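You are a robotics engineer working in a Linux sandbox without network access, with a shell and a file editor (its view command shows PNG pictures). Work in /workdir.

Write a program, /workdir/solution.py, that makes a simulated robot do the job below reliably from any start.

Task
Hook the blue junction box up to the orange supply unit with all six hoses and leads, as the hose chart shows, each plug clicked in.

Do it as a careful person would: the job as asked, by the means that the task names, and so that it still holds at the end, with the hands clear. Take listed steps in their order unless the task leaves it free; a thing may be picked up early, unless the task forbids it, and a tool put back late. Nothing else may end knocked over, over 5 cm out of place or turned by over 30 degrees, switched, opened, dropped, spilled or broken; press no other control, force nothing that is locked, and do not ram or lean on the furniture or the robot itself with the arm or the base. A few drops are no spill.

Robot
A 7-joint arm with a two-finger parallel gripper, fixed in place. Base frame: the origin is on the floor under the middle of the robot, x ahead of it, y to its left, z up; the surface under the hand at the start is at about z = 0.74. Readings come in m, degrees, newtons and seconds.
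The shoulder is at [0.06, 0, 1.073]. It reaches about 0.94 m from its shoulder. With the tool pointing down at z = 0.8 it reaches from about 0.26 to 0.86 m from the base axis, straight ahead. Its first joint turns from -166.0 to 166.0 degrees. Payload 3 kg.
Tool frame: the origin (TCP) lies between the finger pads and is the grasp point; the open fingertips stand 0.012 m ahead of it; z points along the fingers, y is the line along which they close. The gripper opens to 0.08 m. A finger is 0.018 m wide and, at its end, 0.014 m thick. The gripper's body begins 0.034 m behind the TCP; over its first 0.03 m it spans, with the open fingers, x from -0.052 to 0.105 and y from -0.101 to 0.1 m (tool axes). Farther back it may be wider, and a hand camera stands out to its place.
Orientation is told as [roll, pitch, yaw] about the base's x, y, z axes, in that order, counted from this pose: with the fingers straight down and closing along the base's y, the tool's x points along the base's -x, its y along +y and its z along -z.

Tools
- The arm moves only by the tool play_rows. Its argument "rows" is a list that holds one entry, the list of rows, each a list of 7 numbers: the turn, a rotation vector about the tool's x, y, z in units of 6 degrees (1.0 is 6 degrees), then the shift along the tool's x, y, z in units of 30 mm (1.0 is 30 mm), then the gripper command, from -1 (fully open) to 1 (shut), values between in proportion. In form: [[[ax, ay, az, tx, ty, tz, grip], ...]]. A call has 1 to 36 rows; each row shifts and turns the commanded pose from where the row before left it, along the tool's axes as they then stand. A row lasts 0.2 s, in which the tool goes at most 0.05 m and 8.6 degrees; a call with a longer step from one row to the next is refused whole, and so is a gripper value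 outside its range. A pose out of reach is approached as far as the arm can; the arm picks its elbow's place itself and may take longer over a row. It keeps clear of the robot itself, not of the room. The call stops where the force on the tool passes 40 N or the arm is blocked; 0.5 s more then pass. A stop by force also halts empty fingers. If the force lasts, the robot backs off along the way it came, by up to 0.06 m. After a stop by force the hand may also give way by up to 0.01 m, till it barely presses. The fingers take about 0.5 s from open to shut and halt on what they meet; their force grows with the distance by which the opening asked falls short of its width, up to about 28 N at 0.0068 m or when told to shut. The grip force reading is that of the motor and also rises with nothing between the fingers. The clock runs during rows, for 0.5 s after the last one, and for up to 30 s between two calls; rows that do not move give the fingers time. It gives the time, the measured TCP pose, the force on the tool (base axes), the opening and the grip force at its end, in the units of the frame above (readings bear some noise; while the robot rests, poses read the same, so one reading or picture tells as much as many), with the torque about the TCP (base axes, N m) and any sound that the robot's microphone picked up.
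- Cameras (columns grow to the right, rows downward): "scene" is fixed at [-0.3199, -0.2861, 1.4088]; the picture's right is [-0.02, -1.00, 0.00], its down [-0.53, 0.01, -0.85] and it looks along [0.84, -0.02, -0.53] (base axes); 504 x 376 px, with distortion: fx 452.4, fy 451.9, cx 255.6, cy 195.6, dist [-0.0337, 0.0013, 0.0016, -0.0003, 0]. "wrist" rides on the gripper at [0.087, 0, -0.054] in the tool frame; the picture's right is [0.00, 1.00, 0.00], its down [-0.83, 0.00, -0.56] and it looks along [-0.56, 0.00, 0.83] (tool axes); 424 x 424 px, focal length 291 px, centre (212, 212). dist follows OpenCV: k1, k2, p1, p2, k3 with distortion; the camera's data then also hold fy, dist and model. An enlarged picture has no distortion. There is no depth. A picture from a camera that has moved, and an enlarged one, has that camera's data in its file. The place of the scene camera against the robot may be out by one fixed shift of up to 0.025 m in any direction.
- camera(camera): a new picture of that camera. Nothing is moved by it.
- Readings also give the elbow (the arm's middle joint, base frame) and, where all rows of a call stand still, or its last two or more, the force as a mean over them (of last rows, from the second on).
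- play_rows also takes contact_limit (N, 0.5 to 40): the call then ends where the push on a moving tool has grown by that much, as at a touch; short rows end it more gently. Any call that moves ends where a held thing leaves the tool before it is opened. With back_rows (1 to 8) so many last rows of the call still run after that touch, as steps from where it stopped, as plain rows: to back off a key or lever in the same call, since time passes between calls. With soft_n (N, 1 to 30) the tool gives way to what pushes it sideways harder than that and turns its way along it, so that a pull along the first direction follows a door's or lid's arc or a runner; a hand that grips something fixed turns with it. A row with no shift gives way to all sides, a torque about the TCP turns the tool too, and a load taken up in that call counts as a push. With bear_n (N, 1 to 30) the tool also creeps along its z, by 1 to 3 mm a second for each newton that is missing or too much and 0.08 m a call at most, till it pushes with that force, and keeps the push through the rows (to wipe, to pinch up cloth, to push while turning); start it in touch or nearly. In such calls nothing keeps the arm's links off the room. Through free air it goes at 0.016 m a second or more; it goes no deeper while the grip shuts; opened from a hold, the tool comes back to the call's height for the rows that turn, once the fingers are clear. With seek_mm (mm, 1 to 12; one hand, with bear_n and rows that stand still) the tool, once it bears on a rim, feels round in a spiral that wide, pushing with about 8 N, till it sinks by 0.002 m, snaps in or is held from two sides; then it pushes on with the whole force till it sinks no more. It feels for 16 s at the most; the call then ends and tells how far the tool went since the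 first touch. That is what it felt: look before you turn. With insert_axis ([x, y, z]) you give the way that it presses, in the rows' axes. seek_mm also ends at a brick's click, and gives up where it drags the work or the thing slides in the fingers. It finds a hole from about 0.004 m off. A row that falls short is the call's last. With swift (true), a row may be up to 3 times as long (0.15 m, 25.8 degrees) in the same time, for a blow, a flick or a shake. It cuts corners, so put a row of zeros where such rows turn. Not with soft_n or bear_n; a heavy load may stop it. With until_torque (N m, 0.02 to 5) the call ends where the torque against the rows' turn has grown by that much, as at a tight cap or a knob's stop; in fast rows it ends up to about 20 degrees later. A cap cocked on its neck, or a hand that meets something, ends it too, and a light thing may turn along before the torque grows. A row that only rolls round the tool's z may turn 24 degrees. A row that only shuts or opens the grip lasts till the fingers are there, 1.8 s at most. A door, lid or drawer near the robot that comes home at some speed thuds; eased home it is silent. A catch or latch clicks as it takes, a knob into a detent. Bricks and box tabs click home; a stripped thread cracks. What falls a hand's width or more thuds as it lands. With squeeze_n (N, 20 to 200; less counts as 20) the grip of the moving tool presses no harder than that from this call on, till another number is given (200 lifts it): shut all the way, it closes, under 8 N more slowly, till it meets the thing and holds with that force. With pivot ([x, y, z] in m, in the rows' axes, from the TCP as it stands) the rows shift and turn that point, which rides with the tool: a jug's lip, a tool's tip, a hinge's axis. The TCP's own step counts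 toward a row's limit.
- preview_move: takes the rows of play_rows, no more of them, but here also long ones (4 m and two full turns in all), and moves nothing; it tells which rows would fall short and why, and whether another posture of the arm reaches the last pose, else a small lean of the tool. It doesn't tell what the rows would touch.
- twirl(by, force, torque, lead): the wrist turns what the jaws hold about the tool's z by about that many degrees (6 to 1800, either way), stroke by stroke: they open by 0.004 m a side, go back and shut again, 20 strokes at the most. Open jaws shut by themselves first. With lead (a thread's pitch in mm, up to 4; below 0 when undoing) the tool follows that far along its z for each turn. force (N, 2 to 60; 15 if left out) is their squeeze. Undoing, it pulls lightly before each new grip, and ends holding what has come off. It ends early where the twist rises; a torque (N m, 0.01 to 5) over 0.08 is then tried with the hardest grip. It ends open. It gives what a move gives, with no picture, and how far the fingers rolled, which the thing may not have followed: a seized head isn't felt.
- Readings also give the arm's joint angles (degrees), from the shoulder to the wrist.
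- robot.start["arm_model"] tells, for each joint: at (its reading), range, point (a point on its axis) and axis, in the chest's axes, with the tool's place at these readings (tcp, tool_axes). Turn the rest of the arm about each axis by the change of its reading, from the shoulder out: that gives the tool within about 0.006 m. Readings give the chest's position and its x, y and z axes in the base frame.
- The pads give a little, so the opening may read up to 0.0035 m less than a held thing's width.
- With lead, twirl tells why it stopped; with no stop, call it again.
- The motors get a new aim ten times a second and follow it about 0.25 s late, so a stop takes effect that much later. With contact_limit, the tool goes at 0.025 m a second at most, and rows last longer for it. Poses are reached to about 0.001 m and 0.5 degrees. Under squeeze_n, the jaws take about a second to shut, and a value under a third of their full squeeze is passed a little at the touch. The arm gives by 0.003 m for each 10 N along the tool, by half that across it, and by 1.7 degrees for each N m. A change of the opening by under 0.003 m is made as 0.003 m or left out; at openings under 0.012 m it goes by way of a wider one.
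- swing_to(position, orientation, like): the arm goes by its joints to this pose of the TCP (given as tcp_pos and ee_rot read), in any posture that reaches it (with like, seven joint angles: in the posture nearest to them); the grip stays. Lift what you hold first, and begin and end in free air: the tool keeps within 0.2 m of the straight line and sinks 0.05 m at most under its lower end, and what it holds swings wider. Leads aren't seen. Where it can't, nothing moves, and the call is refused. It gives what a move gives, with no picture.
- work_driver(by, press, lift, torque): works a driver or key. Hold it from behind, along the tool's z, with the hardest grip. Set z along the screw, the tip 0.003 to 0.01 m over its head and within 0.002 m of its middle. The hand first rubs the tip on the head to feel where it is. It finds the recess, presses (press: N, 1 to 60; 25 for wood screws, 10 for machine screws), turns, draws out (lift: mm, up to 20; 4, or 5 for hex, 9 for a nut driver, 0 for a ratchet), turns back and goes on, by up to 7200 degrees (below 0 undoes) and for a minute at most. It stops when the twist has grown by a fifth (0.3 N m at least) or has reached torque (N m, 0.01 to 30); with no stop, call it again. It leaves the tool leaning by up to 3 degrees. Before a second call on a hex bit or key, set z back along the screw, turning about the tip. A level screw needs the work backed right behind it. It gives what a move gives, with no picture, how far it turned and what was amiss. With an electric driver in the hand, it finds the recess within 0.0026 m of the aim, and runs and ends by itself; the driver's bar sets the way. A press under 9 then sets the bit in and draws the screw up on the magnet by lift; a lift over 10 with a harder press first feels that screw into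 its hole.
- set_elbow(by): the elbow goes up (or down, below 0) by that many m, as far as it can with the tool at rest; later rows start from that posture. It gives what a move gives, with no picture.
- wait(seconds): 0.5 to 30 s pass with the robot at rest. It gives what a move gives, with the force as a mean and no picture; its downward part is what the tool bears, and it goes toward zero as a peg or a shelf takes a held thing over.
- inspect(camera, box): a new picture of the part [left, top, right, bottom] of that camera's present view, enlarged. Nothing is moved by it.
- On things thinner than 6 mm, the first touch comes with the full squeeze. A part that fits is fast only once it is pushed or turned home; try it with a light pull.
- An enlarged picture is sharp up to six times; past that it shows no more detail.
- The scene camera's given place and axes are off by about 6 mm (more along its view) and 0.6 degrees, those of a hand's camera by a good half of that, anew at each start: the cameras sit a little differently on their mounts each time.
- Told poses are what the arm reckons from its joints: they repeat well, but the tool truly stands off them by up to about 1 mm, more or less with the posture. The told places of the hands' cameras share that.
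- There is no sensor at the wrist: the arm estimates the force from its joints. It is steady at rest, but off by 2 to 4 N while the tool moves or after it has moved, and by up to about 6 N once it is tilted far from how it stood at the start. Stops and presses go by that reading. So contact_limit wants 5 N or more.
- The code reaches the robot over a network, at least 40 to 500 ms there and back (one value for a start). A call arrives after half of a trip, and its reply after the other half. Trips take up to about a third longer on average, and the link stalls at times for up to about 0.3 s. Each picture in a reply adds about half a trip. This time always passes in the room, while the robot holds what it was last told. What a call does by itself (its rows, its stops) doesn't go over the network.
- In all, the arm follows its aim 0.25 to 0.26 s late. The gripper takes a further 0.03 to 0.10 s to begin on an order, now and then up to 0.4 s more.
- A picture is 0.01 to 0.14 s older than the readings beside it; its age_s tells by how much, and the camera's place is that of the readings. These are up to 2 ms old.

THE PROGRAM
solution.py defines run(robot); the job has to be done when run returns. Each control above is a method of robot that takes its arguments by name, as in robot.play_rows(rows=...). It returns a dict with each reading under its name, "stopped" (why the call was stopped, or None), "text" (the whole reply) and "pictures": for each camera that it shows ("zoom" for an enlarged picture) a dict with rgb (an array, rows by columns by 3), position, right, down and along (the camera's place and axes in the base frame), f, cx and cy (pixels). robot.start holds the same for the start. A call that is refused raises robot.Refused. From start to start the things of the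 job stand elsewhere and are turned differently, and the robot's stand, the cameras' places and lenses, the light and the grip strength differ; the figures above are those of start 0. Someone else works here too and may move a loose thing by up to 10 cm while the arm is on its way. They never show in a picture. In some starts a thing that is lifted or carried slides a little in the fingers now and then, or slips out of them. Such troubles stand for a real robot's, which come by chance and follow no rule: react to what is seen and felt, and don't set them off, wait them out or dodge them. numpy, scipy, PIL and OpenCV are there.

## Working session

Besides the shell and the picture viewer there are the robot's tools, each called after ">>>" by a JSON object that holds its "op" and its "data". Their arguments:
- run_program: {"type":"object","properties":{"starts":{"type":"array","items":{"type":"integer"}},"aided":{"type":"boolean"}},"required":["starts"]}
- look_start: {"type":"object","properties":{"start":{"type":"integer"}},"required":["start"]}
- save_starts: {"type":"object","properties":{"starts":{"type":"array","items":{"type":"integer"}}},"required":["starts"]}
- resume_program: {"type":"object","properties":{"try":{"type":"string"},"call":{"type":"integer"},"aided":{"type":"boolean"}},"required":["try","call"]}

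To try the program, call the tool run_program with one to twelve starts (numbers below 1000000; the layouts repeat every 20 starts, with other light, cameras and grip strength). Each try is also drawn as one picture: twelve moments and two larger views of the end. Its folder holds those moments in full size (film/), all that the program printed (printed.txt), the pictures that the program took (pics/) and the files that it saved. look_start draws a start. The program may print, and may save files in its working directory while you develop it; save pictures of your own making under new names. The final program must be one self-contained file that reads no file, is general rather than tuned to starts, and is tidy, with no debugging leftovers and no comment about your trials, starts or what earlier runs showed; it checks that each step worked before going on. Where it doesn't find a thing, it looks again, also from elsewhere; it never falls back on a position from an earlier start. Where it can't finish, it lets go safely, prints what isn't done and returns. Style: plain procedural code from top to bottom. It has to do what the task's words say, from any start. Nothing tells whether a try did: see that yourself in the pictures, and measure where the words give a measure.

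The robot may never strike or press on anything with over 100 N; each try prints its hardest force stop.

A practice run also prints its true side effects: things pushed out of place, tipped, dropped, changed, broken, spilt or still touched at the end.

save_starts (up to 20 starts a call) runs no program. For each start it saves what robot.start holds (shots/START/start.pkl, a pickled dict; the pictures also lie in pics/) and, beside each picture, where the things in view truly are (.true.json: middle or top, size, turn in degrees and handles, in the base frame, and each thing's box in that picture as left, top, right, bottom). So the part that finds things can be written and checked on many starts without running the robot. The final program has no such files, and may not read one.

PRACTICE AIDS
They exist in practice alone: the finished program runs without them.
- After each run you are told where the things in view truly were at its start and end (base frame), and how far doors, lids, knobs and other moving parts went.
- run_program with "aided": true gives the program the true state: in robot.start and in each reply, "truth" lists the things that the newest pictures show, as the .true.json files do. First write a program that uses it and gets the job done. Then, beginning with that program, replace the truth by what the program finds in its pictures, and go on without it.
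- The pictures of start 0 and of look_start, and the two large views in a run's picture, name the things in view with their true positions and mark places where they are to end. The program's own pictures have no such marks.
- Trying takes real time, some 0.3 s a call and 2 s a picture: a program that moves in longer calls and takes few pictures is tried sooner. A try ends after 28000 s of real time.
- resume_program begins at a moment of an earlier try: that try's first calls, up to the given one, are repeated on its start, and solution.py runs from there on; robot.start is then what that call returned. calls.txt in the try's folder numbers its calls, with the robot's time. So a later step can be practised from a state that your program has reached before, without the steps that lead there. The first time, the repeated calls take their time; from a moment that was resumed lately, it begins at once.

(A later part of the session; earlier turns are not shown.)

View /workdir/v/m.png

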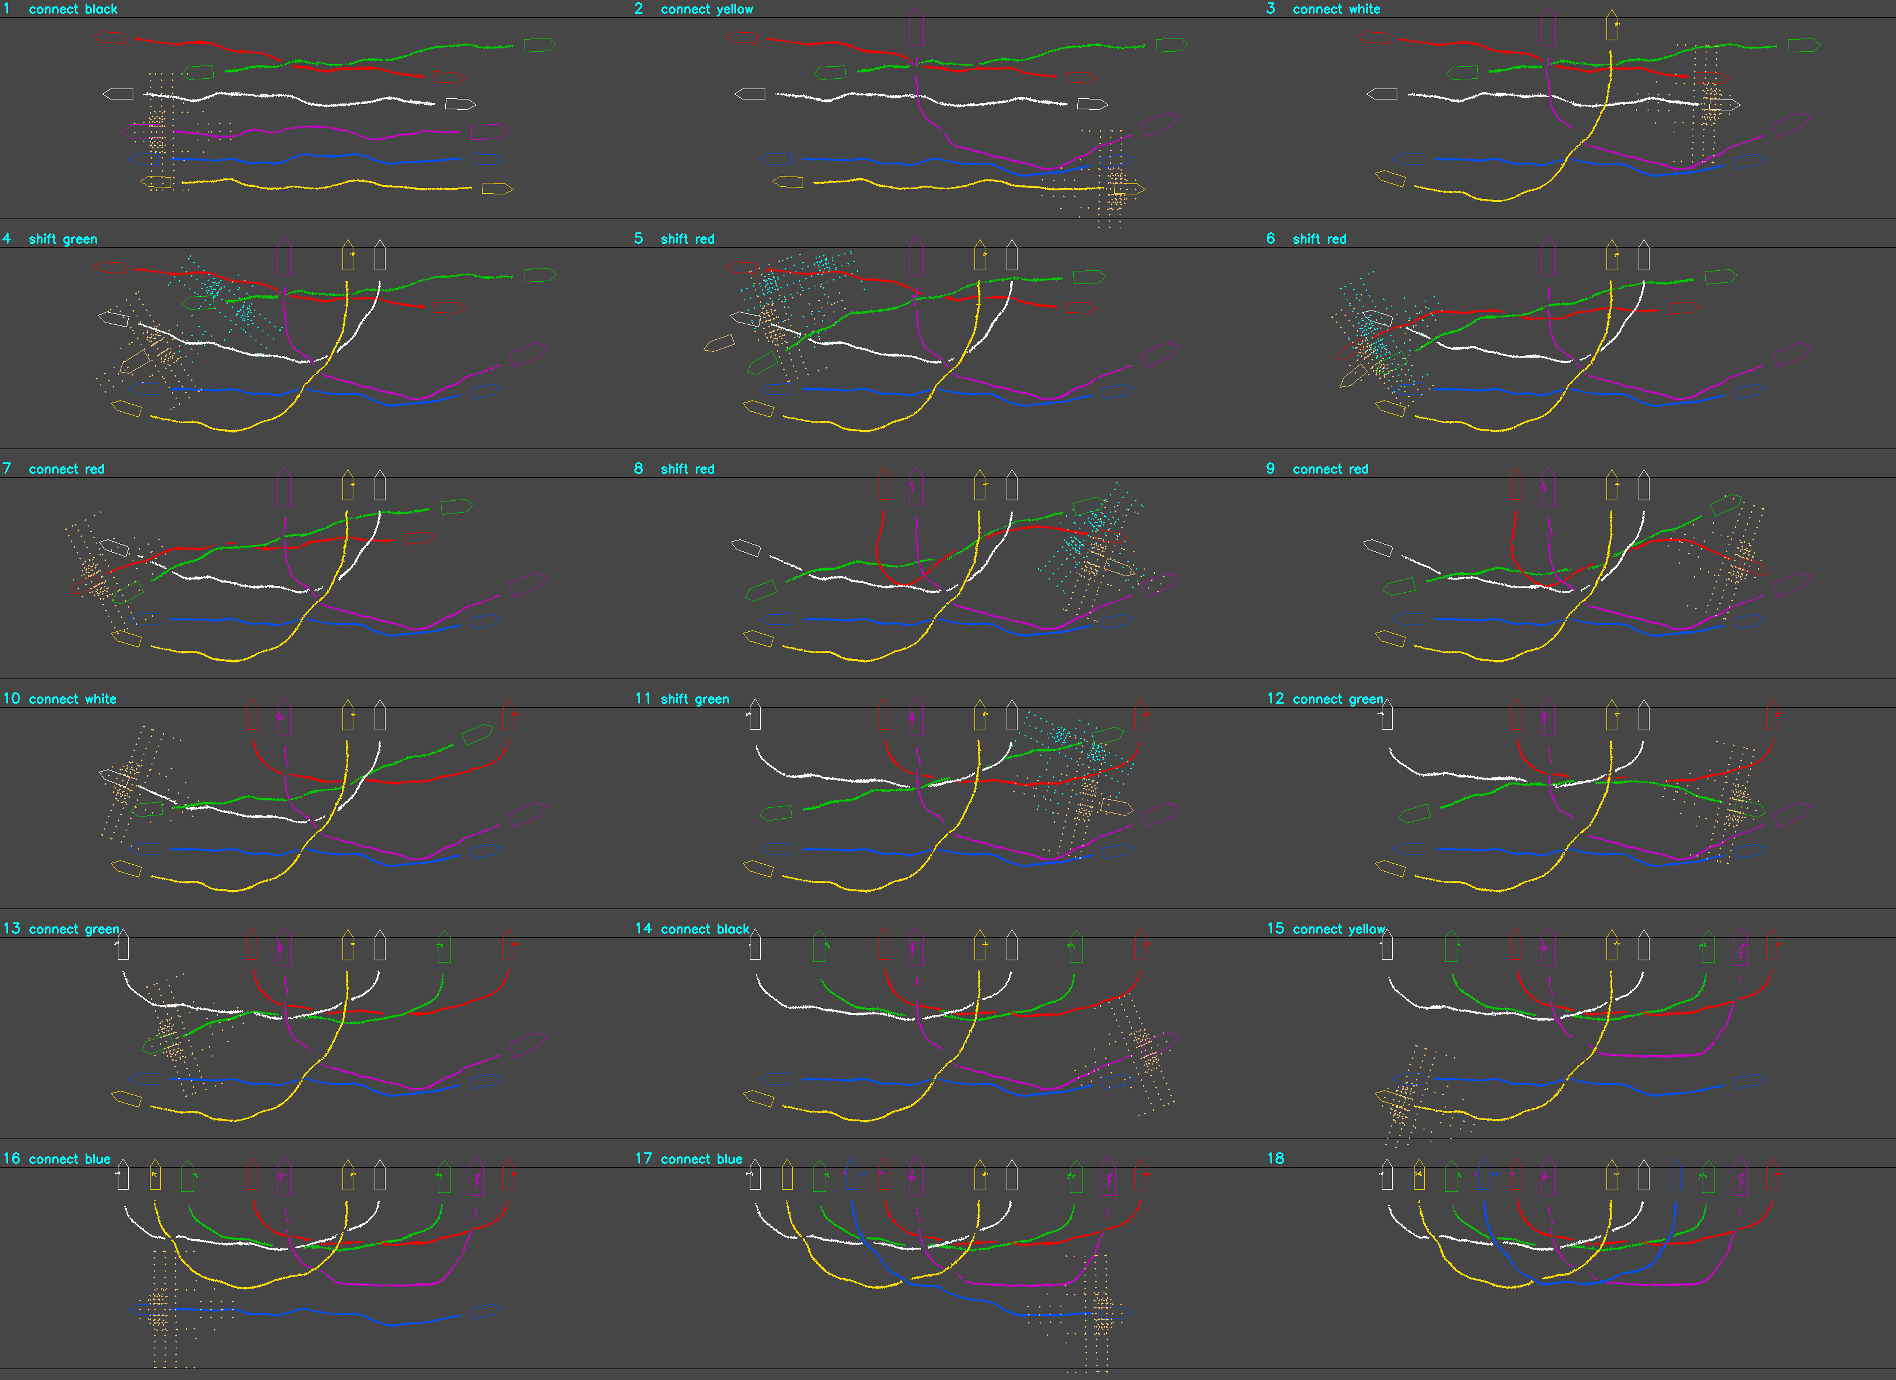

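```bash
cd /workdir && for r in runs/014_*; do echo == $r; grep -n -B3 -e STOP -e HEARD $r/notes.txt | grep -v -e order -e close -e target | sed -e 's/  */ /g' | cut -c1-230; done | head -120; cat calls.py
```

```text
== runs/014_start12
5- connect white
6- down -0.0003276 [1.5, -0.1, 2.0] 0.0297
7- grasp 0.0156 0.03 23 0.035 [-35.293 -0.19 6.865]
8: STOP 45 play_rows stopped in row 8: the force on the tool changed by as much as was asked; the commanded pose now lies on the row's line, as far along as the tool got [0.6, 0.2, -0.9] [8.3, 33.3, -3.2, 127.2, 7.4, -3.3, -1.5]
9- touch 0.0124 [0.6, 0.2, -0.9] 0.0156 
10: STOP 46 play_rows stopped in row 10: it sank and bears again, or is held from two sides; the commanded pose is now the measured one [-1.6, -1.4, 0.9] [8.4, 34.4, -3.4, 124.6, 7.2, -1.6, -1.5]
--
16- connect white
17- down -0.0001219 [0.8, 1.7, 0.7] 0.0306
18- grasp 0.0156 0.03 23 0.035 [-34.122 -1.181 6.883]
19: STOP 78 play_rows stopped in row 8: the force on the tool changed by as much as was asked; the commanded pose now lies on the row's line, as far along as the tool got [1.6, -1.0, -0.1] [56.7, 57.4, -21.2, 80.7, 2.0, 27.7, 45.7
20- touch 0.01251 [1.6, -1.0, -0.1] 0.0156 
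21: STOP 79 play_rows stopped in row 10: it sank and bears again, or is held from two sides; the commanded pose is now the measured one [0.3, -1.0, 0.0] [54.7, 59.1, -20.3, 76.4, 2.3, 30.8, 44.6]
--
34- connect green
35- down 0.00238 [1.0, -1.0, 0.9] 0.0301
36- grasp 0.0194 0.03 20 0.0385 [-40.245 0.001 7.41 ]
37: STOP 142 play_rows stopped in row 11: the force on the tool changed by as much as was asked; the commanded pose now lies on the row's line, as far along as the tool got [3.4, -0.8, -0.9] [-21.1, 34.0, 10.6, 123.7, -24.7, 3.6, 
38- touch 0.004988 [3.4, -0.8, -0.9] 0.0194 
39: STOP 143 play_rows stopped in row 13: the force on the tool changed by as much as was asked; the commanded pose now lies on the row's line, as far along as the tool got [-1.7, -1.6, -1.8] [-21.4, 34.6, 11.1, 122.6, -24.5, 4.6,
--
45- shift green cost=0.628 step=8 p=[-0.046 0.189 0.018] yaw=12.03 skew=-58 tilt=25 flip=0 opening=0.06655 to [ -0.269 0.257 0.011 119.829 0. ] 119.8 -0.7352
46- down 0.001298 [1.6, -0.8, -0.4] 0.0669
47- pinch 0.0051
48: STOP 173 play_rows stopped in row 18: the force on the tool passed its limit at 47 N (the readings are from after the stop); the commanded pose is now the measured one [12.2, 5.2, 0.3] [-33.9, 65.8, 62.5, 118.8, -58.2, 34.6, -
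--
53- connect black
54: STOP 200 play_rows stopped in row 6: the force on the tool changed by as much as was asked; the commanded pose now lies on the row's line, as far along as the tool got [0.0, 1.7, 1.3] [-100.3, -50.7, 141.6, 108.5, 74.3, 39.5, 
55- down -0.0002579 [0.0, 1.7, 1.3] 0.0334
56- grasp 0.0224 0.033 15 0.0435 [-42.239 3.702 3.655]
57: STOP 204 play_rows stopped in row 13: the force on the tool changed by as much as was asked; the commanded pose now lies on the row's line, as far along as the tool got [0.8, 0.6, -0.5] [-105.9, -60.2, 123.8, 109.5, 74.4, 37.4
58- touch 0.00583 [0.8, 0.6, -0.5] 0.0224 
59- seek [-4.03 -0.204 1.164] [-6.0, 0.3, -1.2] 
60: STOP 206 play_rows stopped in row 11: the force on the tool changed by as much as was asked; the commanded pose now lies on the row's line, as far along as the tool got [-0.3, 0.9, -2.8] [-106.6, -60.8, 123.4, 108.2, 74.5, 38.
--
69- connect red
70- down 4.069e-05 [0.5, 2.1, 0.4] 0.0227
71- grasp 0.0156 0.023 23 0.035 [-34.877 -1.622 7.199]
72: STOP 244 play_rows stopped in row 7: the force on the tool changed by as much as was asked; the commanded pose now lies on the row's line, as far along as the tool got [-0.4, -0.4, -1.4] [-96.0, -68.8, 118.9, 108.1, 85.7, 34.5
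73- touch 0.01538 [-0.4, -0.4, -1.4] 0.0156 
74: STOP 245 play_rows stopped in row 10: it sank and bears again, or is held from two sides; the commanded pose is now the measured one [-1.2, -1.0, -0.6] [-98.6, -70.1, 118.6, 104.6, 83.1, 37.2, -19.0]
--
90- connect red
91- down 4.204e-06 [0.9, -0.8, 0.8] 0.0304
92- grasp 0.0156 0.03 23 0.035 [-36.1 0.167 7.004]
93: STOP 314 play_rows stopped in row 8: the force on the tool changed by as much as was asked; the commanded pose now lies on the row's line, as far along as the tool got [0.9, 1.3, 0.4] [-132.2, -75.1, 109.6, 114.5, 108.3, 57.5,
94- touch 0.01358 [0.9, 1.3, 0.4] 0.0156 
95: STOP 315 play_rows stopped in row 10: it sank and bears again, or is held from two sides; the commanded pose is now the measured one [-1.0, 0.9, 0.6] [-133.7, -75.8, 109.3, 111.3, 105.7, 58.3, -71.9]
--
108- connect black
109- down 0.0006471 [2.5, -1.3, -0.5] 0.037
110- grasp 0.0224 0.037 15 0.0435 [-42.846 0.187 4.48 ]
111: STOP 378 play_rows stopped in row 11: the force on the tool changed by as much as was asked; the commanded pose now lies on the row's line, as far along as the tool got [3.2, 1.1, -1.2] [-125.2, -78.2, 106.7, 114.7, 100.0, 62
112- touch 0.01016 [3.2, 1.1, -1.2] 0.0224 
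113: STOP 379 play_rows stopped in row 10: it sank and bears again, or is held from two sides; the commanded pose is now the measured one [0.3, 0.8, 0.9] [-126.4, -78.5, 106.8, 112.4, 99.1, 62.6, -62.0]
--
126- connect green
127- down 0.001023 [0.6, 1.9, 1.0] 0.0339
128- grasp 0.0194 0.034 20 0.0385 [-38.149 -1.048 6.072]
129: STOP 442 play_rows stopped in row 10: the force on the tool changed by as much as was asked; the commanded pose now lies on the row's line, as far along as the tool got [1.7, -0.9, -0.3] [-91.7, -84.2, 108.0, 93.0, 86.5, 52.0
130- touch 0.006597 [1.7, -0.9, -0.3] 0.0194 
131- seek [-4.497 -0.005 2.847] [-4.3, 1.6, -12.4] 
132: STOP 444 play_rows stopped in row 10: the force on the tool changed by as much as was asked; the commanded pose now lies on the row's line, as far along as the tool got [-0.3, -1.9, -0.7] [-93.2, -83.2, 108.6, 91.7, 84.8, 52.
--
138- connect blue
139- down -0.0002287 [0.5, -1.6, 1.5] 0.0304
140- grasp 0.0156 0.03 23 0.035 [-35.789 0.379 6.773]
141: STOP 476 play_rows stopped in row 7: the force on the tool changed by as much as was asked; the commanded pose now lies on the row's line, as far along as the tool got [1.0, 1.2, -1.0] [-109.1, -81.0, 106.8, 120.4, 110.5, 57.
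142- touch 0.01517 [1.0, 1.2, -1.0] 0.0156 
143: STOP 477 play_rows stopped in row 10: it sank and bears again, or is held from two sides; the commanded pose is now the measured one [-1.3, -1.4, -1.9] [-111.2, -81.1, 106.4, 117.2, 108.0, 57.6, -54.8]
--
156- connect blue
157- down 0.0009341 [1.1, 1.4, 0.0] 0.0295
158- grasp 0.0156 0.03 23 0.035 [-35.744 -0.884 7.936]
159: STOP 540 play_rows stopped in row 12: the force on the tool changed by as much as was asked; the commanded pose now lies on the row's line, as far along as the tool got [0.2, 0.7, -0.8] [-93.5, -76.5, 114.1, 100.7, 85.1, 42.0
160- touch 0.006409 [0.2, 0.7, -0.8] 0.0156 
161- seek [-3.71 1.095 0.583] [-5.0, -2.8, -6.7] 
162: STOP 542 play_rows stopped in row 11: the force on the tool changed by as much as was asked; the commanded pose now lies on the row's line, as far along as the tool got [0.4, 0.2, 0.6] [-94.7, -76.6, 114.1, 99.0, 83.0, 42.7, 
--
168- connect yellow
169- down -0.0003383 [1.1, -2.1, -0.1] 0.0299
170- grasp 0.0156 0.03 23 0.035 [-34.559 0. 6.7 ]
171: STOP 574 play_rows stopped in row 7: the force on the tool changed by as much as was asked; the commanded pose now lies on the row's line, as far along as the tool got [1.2, -1.2, -0.7] [-98.8, -81.5, 107.6, 118.2, 107.3, 52.
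172- touch 0.01406 [1.2, -1.2, -0.7] 0.0156 
173: STOP 575 play_rows stopped in row 10: it sank and bears again, or is held from two sides; the commanded pose is now the measured one [-1.8, -1.0, 0.0] [-101.0, -81.9, 107.2, 115.3, 105.4, 53.4, -42.8]
--
179- connect yellow
180- down -0.0001483 [1.3, 1.1, 1.9] 0.0299
181- grasp 0.0156 0.03 23 0.035 [-34.358 -0.517 6.992]
182: STOP 607 play_rows stopped in row 10: the force on the tool changed by as much as was asked; the commanded pose now lies on the row's line, as far along as the tool got [1.7, -0.8, -0.8] [-92.1, -85.6, 108.9, 85.7, 82.2, 48.6
183- touch 0.00918 [1.7, -0.8, -0.8] 0.0156 
184: STOP 608 play_rows stopped in row 10: it sank and bears again, or is held from two sides; the commanded pose is now the measured one [-1.5, -1.2, 0.2] [-94.4, -86.0, 108.3, 82.5, 80.1, 50.9, 7.0]
== runs/014_start15
12- shift red cost=3.62 step=30 p=[-0.084 -0.074 0.014] yaw=27.55 skew=-35 tilt=8 flip=0 opening=0.03702 to [-0.197 0.279 0.009 97.671 0. ] 97.67 0.1028
13- down 0.0008051 [-0.7, -1.2, 4.2] 0.0375
14: STOP 73 play_rows stopped in row 1: the force on the tool passed its limit at 40 N (the readings are from after the stop); the commanded pose is now the measured one [-1.2, -0.8, 3.4] [-24.7, 34.8, 20.4, 131.8, -38.9, 10.8, 2.
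15- pinch 0.005
16: STOP 76 play_rows stopped in row 6: the force on the tool changed by as much as was asked; the commanded pose now lies on the row's line, as far along as the tool got [0.7, 0.1, 3.2] [-38.4, 34.9, 36.9, 140.3, -49.8, 16.1, -40
--
21- connect black
22- down 0.0002921 [-0.9, -0.1, 3.4] 0.0298
23- grasp 0.0223 0.03 15 0.0435 [-43.303 -0.136 3.291]
24: STOP 107 play_rows stopped in row 8: the force on the tool changed by as much as was asked; the commanded pose now lies on the row's line, as far along as the tool got [-0.8, -0.4, -0.3] [-99.5, -55.9, 121.0, 123.7, 84.3, 35.4
25- touch 0.01584 [-0.8, -0.4, -0.3] 0.0223 
26: STOP 108 play_rows stopped in row 10: it sank and bears again, or is held from two sides; the commanded pose is now the measured one [-2.8, -0.1, 0.1] [-101.2, -57.5, 120.7, 120.8, 82.4, 37.0, -33.4]
--
39- connect red
40- down 0.0003002 [-0.1, -0.1, 2.9] 0.0304
41- grasp 0.0158 0.03 23 0.035 [-34.563 -0.781 7.299]
42: STOP 171 play_rows stopped in row 8: the force on the tool changed by as much as was asked; the commanded pose now lies on the row's line, as far along as the tool got [-0.2, 1.4, 0.0] [-100.8, -52.4, 129.2, 120.2, 82.9, 21.1,
43- touch 0.01314 [-0.2, 1.4, 0.0] 0.0158 
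44: STOP 172 play_rows stopped in row 10: it sank and bears again, or is held from two sides; the commanded pose is now the measured one [-5.1, -0.3, 0.9] [-101.9, -54.0, 128.4, 117.9, 80.7, 23.5, -28.9]
--
50- connect white
51- down -0.0001903 [0.2, 0.5, 1.8] 0.026
52- grasp 0.0158 0.026 23 0.035 [-35.66 -0.134 6.808]
53: STOP 204 play_rows stopped in row 7: the force on the tool changed by as much as was asked; the commanded pose now lies on the row's line, as far along as the tool got [-0.7, 1.6, 1.1] [-107.3, -66.6, 112.7, 128.4, 108.2, 45.5
54- touch 0.01264 [-0.7, 1.6, 1.1] 0.0158 
55: STOP 205 play_rows stopped in row 10: it sank and bears again, or is held from two sides; the commanded pose is now the measured one [-1.3, 0.5, 0.3] [-108.8, -67.3, 112.5, 125.9, 105.7, 46.2, -62.3]
import sys
from dv import *
np.set_printoptions(precision=3)
run=sys.argv[1]; L=log(run); st,_,_=scn(run,1)
for a in sys.argv[2:]:
  a,b=map(int,a.split('-'))
  for i in range(a,b+1):
    n,k,r=L[i]
    if isinstance(r,str) or 'tcp_pos' not in r: print(i,n); continue
    st['reply']=r; p,ax=tool_pose(st)
    print(i,n,len(k['rows'][0]) if 'rows' in k else '',{q:v for q,v in k.items() if q in('contact_limit','seek_mm')},p,'yaw %.0f'%(yaw_of(ax[:,1])-90),'gap',r['finger_gap'],r['contact_force'],str(r['stopped'] or '')[:75],r.get('heard',''))
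  print()
```

```bash
cd /workdir && for r in runs/014_*; do grep -H -e 'passed its' -e blocked -e 'left the' -e HEARD -e 'fell short' $r/notes.txt | sed -e 's/  */ /g' -e 's/runs.//' -e 's/notes.txt://' -e 's/(the readings.*measured one//' -e 's/the force on the tool passed its limit//' | cut -c1-110; done; python3 calls.py 014_start12 170-177
```

```text
014_start12/ STOP 173 play_rows stopped in row 18:  at 47 N  [12.2, 5.2, 0.3] [-33.9, 65.8, 62.5, 118.8, -58.2
014_start15/ STOP 73 play_rows stopped in row 1:  at 40 N  [-1.2, -0.8, 3.4] [-24.7, 34.8, 20.4, 131.8, -38.9,
014_start15/ STOP 273 play_rows stopped in row 4:  at 56 N  [-0.9, 0.9, 1.6] [-68.2, -73.4, 96.7, 112.8, 52.6,
014_start15/ STOP 363 play_rows stopped in row 4:  at 46 N  [-1.0, 2.0, -0.8] [-115.4, -51.1, 89.8, 140.1, 87.
014_start15/ STOP 544 play_rows stopped in row 5:  at 51 N  [3.8, 2.5, 1.3] [-69.9, -74.2, 112.4, 145.6, 115.9
014_start18/ STOP 585 play_rows stopped in row 5:  at 54 N  [9.1, 1.2, -8.0] [-43.9, 39.9, 99.3, 146.0, -46.4,
014_start18/ STOP 586 swing_to  at 45 N  [20.1, -5.4, -11.2] [-31.6, 34.9, 91.4, 140.9, -38.6, 47.1, 3.5]
014_start18/ STOP 587 play_rows stopped in row 2:  at 61 N  [8.9, -3.0, -6.3] [-30.1, 33.1, 91.6, 140.7, -36.6
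014_start2/ STOP 857 play_rows stopped in row 4: the held thing left the tool; the commanded pose is now the m
014_start2/ HEARD 891 thud
014_start27/ STOP 208 play_rows stopped in row 4: the held thing left the tool; the commanded pose is now the 
014_start3/ STOP 466 play_rows stopped in row 8:  at 64 N  [12.7, 1.8, -1.0] [106.2, 63.0, -73.4, 139.6, 94.0,
014_start3/ STOP 469 play_rows stopped in row 3:  at 59 N  [14.1, 0.7, -8.2] [113.4, 59.3, -89.3, 140.9, 81.3,
014_start3/ STOP 470 play_rows stopped in row 1:  at 50 N  [6.9, -0.5, -6.6] [112.4, 60.0, -87.2, 140.8, 85.4,
014_start3/ HEARD 471 pop
014_start3/ HEARD 528 thud, thud
170 play_rows 2 {} [-0.047  0.19   0.04 ] yaw 12 gap 0.0669 [2.3, 0.8, -0.4]  
171 play_rows 6 {'contact_limit': 8} [-0.046  0.19   0.019] yaw 12 gap 0.0669 [1.6, -0.8, -0.4]  
172 play_rows 2 {} [-0.046  0.19   0.019] yaw 12 gap 0.0051 [0.0, -1.3, -0.3]  
173 play_rows 18 {} [-0.179  0.194  0.063] yaw -249 gap 0.0048 [12.2, 5.2, 0.3] stopped in row 18: the force on the tool passed its limit at 47 N (the read 
174 play_rows 2 {} [-0.176  0.194  0.064] yaw -249 gap 0.0169 [0.6, 3.2, 0.2]  
175 play_rows 2 {} [-0.182  0.194  0.101] yaw -249 gap 0.0169 [1.1, 3.7, 0.1]  
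176 play_rows 3 {} [-0.181  0.195  0.218] yaw -249 gap 0.0169 [0.9, 3.9, -1.0]  
177 play_rows 2 {} [-0.181  0.195  0.217] yaw -250 gap 0.0801 [0.8, 3.6, -0.5]  
```

```bash
cd /workdir && python3 calls.py 014_start15 268-275 358-365 540-546 | cut -c1-120; python3 calls.py 014_start18 579-587 | cut -c1-120; ls runs/014_start15/pics | head -3
```

```text
268 play_rows 8 {} [-0.141  0.242  0.055] yaw -63 gap 0.005 [3.8, -2.5, -2.0]  
269 play_rows 1 {} [-0.141  0.242  0.039] yaw -63 gap 0.005 [1.8, -2.4, 2.0]  
270 play_rows 6 {'contact_limit': 8} [-0.14   0.243  0.018] yaw -63 gap 0.005 [4.3, -2.9, 4.1]  
271 play_rows 2 {} [-0.139  0.242  0.02 ] yaw -64 gap 0.0164 [4.1, 1.2, 2.0]  
272 play_rows 2 {} [-0.141  0.243  0.056] yaw -63 gap 0.0167 [2.2, -2.3, -1.7]  
273 play_rows 4 {} [-0.137  0.242  0.178] yaw -63 gap 0.013 [-0.9, 0.9, 1.6] stopped in row 4: the force on the tool pas
274 play_rows 2 {} [-0.136  0.242  0.179] yaw -63 gap 0.08 [-0.1, 1.3, 0.1]  
275 play_rows 17 {} [-0.099  0.268  0.251] yaw -0 gap 0.08 [-1.2, 0.7, -1.5]  

358 play_rows 7 {} [-0.151 -0.231  0.053] yaw 53 gap 0.0047 [5.7, 7.7, -1.0]  
359 play_rows 1 {} [-0.151 -0.231  0.038] yaw 53 gap 0.0047 [3.7, 6.3, 2.3]  
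360 play_rows 6 {'contact_limit': 8} [-0.15  -0.232  0.017] yaw 53 gap 0.0047 [6.7, 5.9, 4.9]  
361 play_rows 2 {} [-0.147 -0.231  0.019] yaw 53 gap 0.0158 [6.2, 0.5, 4.2]  
362 play_rows 2 {} [-0.151 -0.232  0.055] yaw 53 gap 0.0164 [6.6, 4.2, -1.8]  
363 play_rows 4 {} [-0.143 -0.231  0.174] yaw 52 gap 0.013 [-1.0, 2.0, -0.8] stopped in row 4: the force on the tool pas
364 play_rows 2 {} [-0.142 -0.23   0.174] yaw 53 gap 0.0797 [0.2, 1.2, 1.1]  
365 play_rows 16 {} [-0.1    0.271  0.25 ] yaw -0 gap 0.0797 [0.5, 0.1, -0.9]  

540 play_rows 3 {} [-0.168  0.033  0.102] yaw 7 gap 0.0375 [0.3, 1.1, 1.6]  
541 play_rows 2 {} [-0.163  0.033  0.064] yaw 7 gap 0.0375 [-1.3, 1.1, 1.3]  
542 play_rows 6 {'contact_limit': 8} [-0.163  0.033  0.043] yaw 7 gap 0.0375 [-0.1, 1.2, 2.1]  
543 play_rows 2 {} [-0.164  0.033  0.043] yaw 7 gap 0.0062 [-2.0, 1.1, 2.1]  
544 play_rows 7 {} [-0.168  0.018  0.059] yaw -12 gap 0.0062 [3.8, 2.5, 1.3] stopped in row 5: the force on the tool pas
545 play_rows 2 {} [-0.168  0.017  0.059] yaw -13 gap 0.0183 [-0.4, 1.5, 1.0]  
546 play_rows 2 {} [-0.168  0.017  0.099] yaw -13 gap 0.0183 [-0.2, 1.1, -1.3]  

579 play_rows 1 {} [-0.226 -0.036  0.038] yaw 77 gap 0.0051 [1.6, 4.9, -0.1]  
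580 play_rows 6 {'contact_limit': 8} [-0.225 -0.037  0.017] yaw 77 gap 0.0051 [0.8, 4.3, 1.1]  
581 play_rows 2 {} [-0.226 -0.037  0.017] yaw 77 gap 0.0169 [-0.5, 3.2, 1.7]  
582 play_rows 2 {} [-0.226 -0.036  0.056] yaw 77 gap 0.0172 [0.7, 2.5, -2.3]  
583 play_rows 4 {} [-0.226 -0.038  0.218] yaw 77 gap 0.0178 [5.3, 3.6, -9.1]  
584 play_rows 2 {} [-0.226 -0.038  0.216] yaw 77 gap 0.0801 [-1.5, 2.5, -2.8]  
585 play_rows 15 {} [-0.236  0.027  0.216] yaw 54 gap 0.0801 [9.1, 1.2, -8.0] stopped in row 5: the force on the tool pa
586 swing_to  {} [-0.23   0.053  0.197] yaw 40 gap 0.0801 [20.1, -5.4, -11.2] the force on the tool passed its limit at 
587 play_rows 9 {} [-0.233  0.064  0.199] yaw 36 gap 0.0801 [8.9, -3.0, -6.3] stopped in row 2: the force on the tool pa

000_scene.json
000_scene.png
000_wrist.json
```

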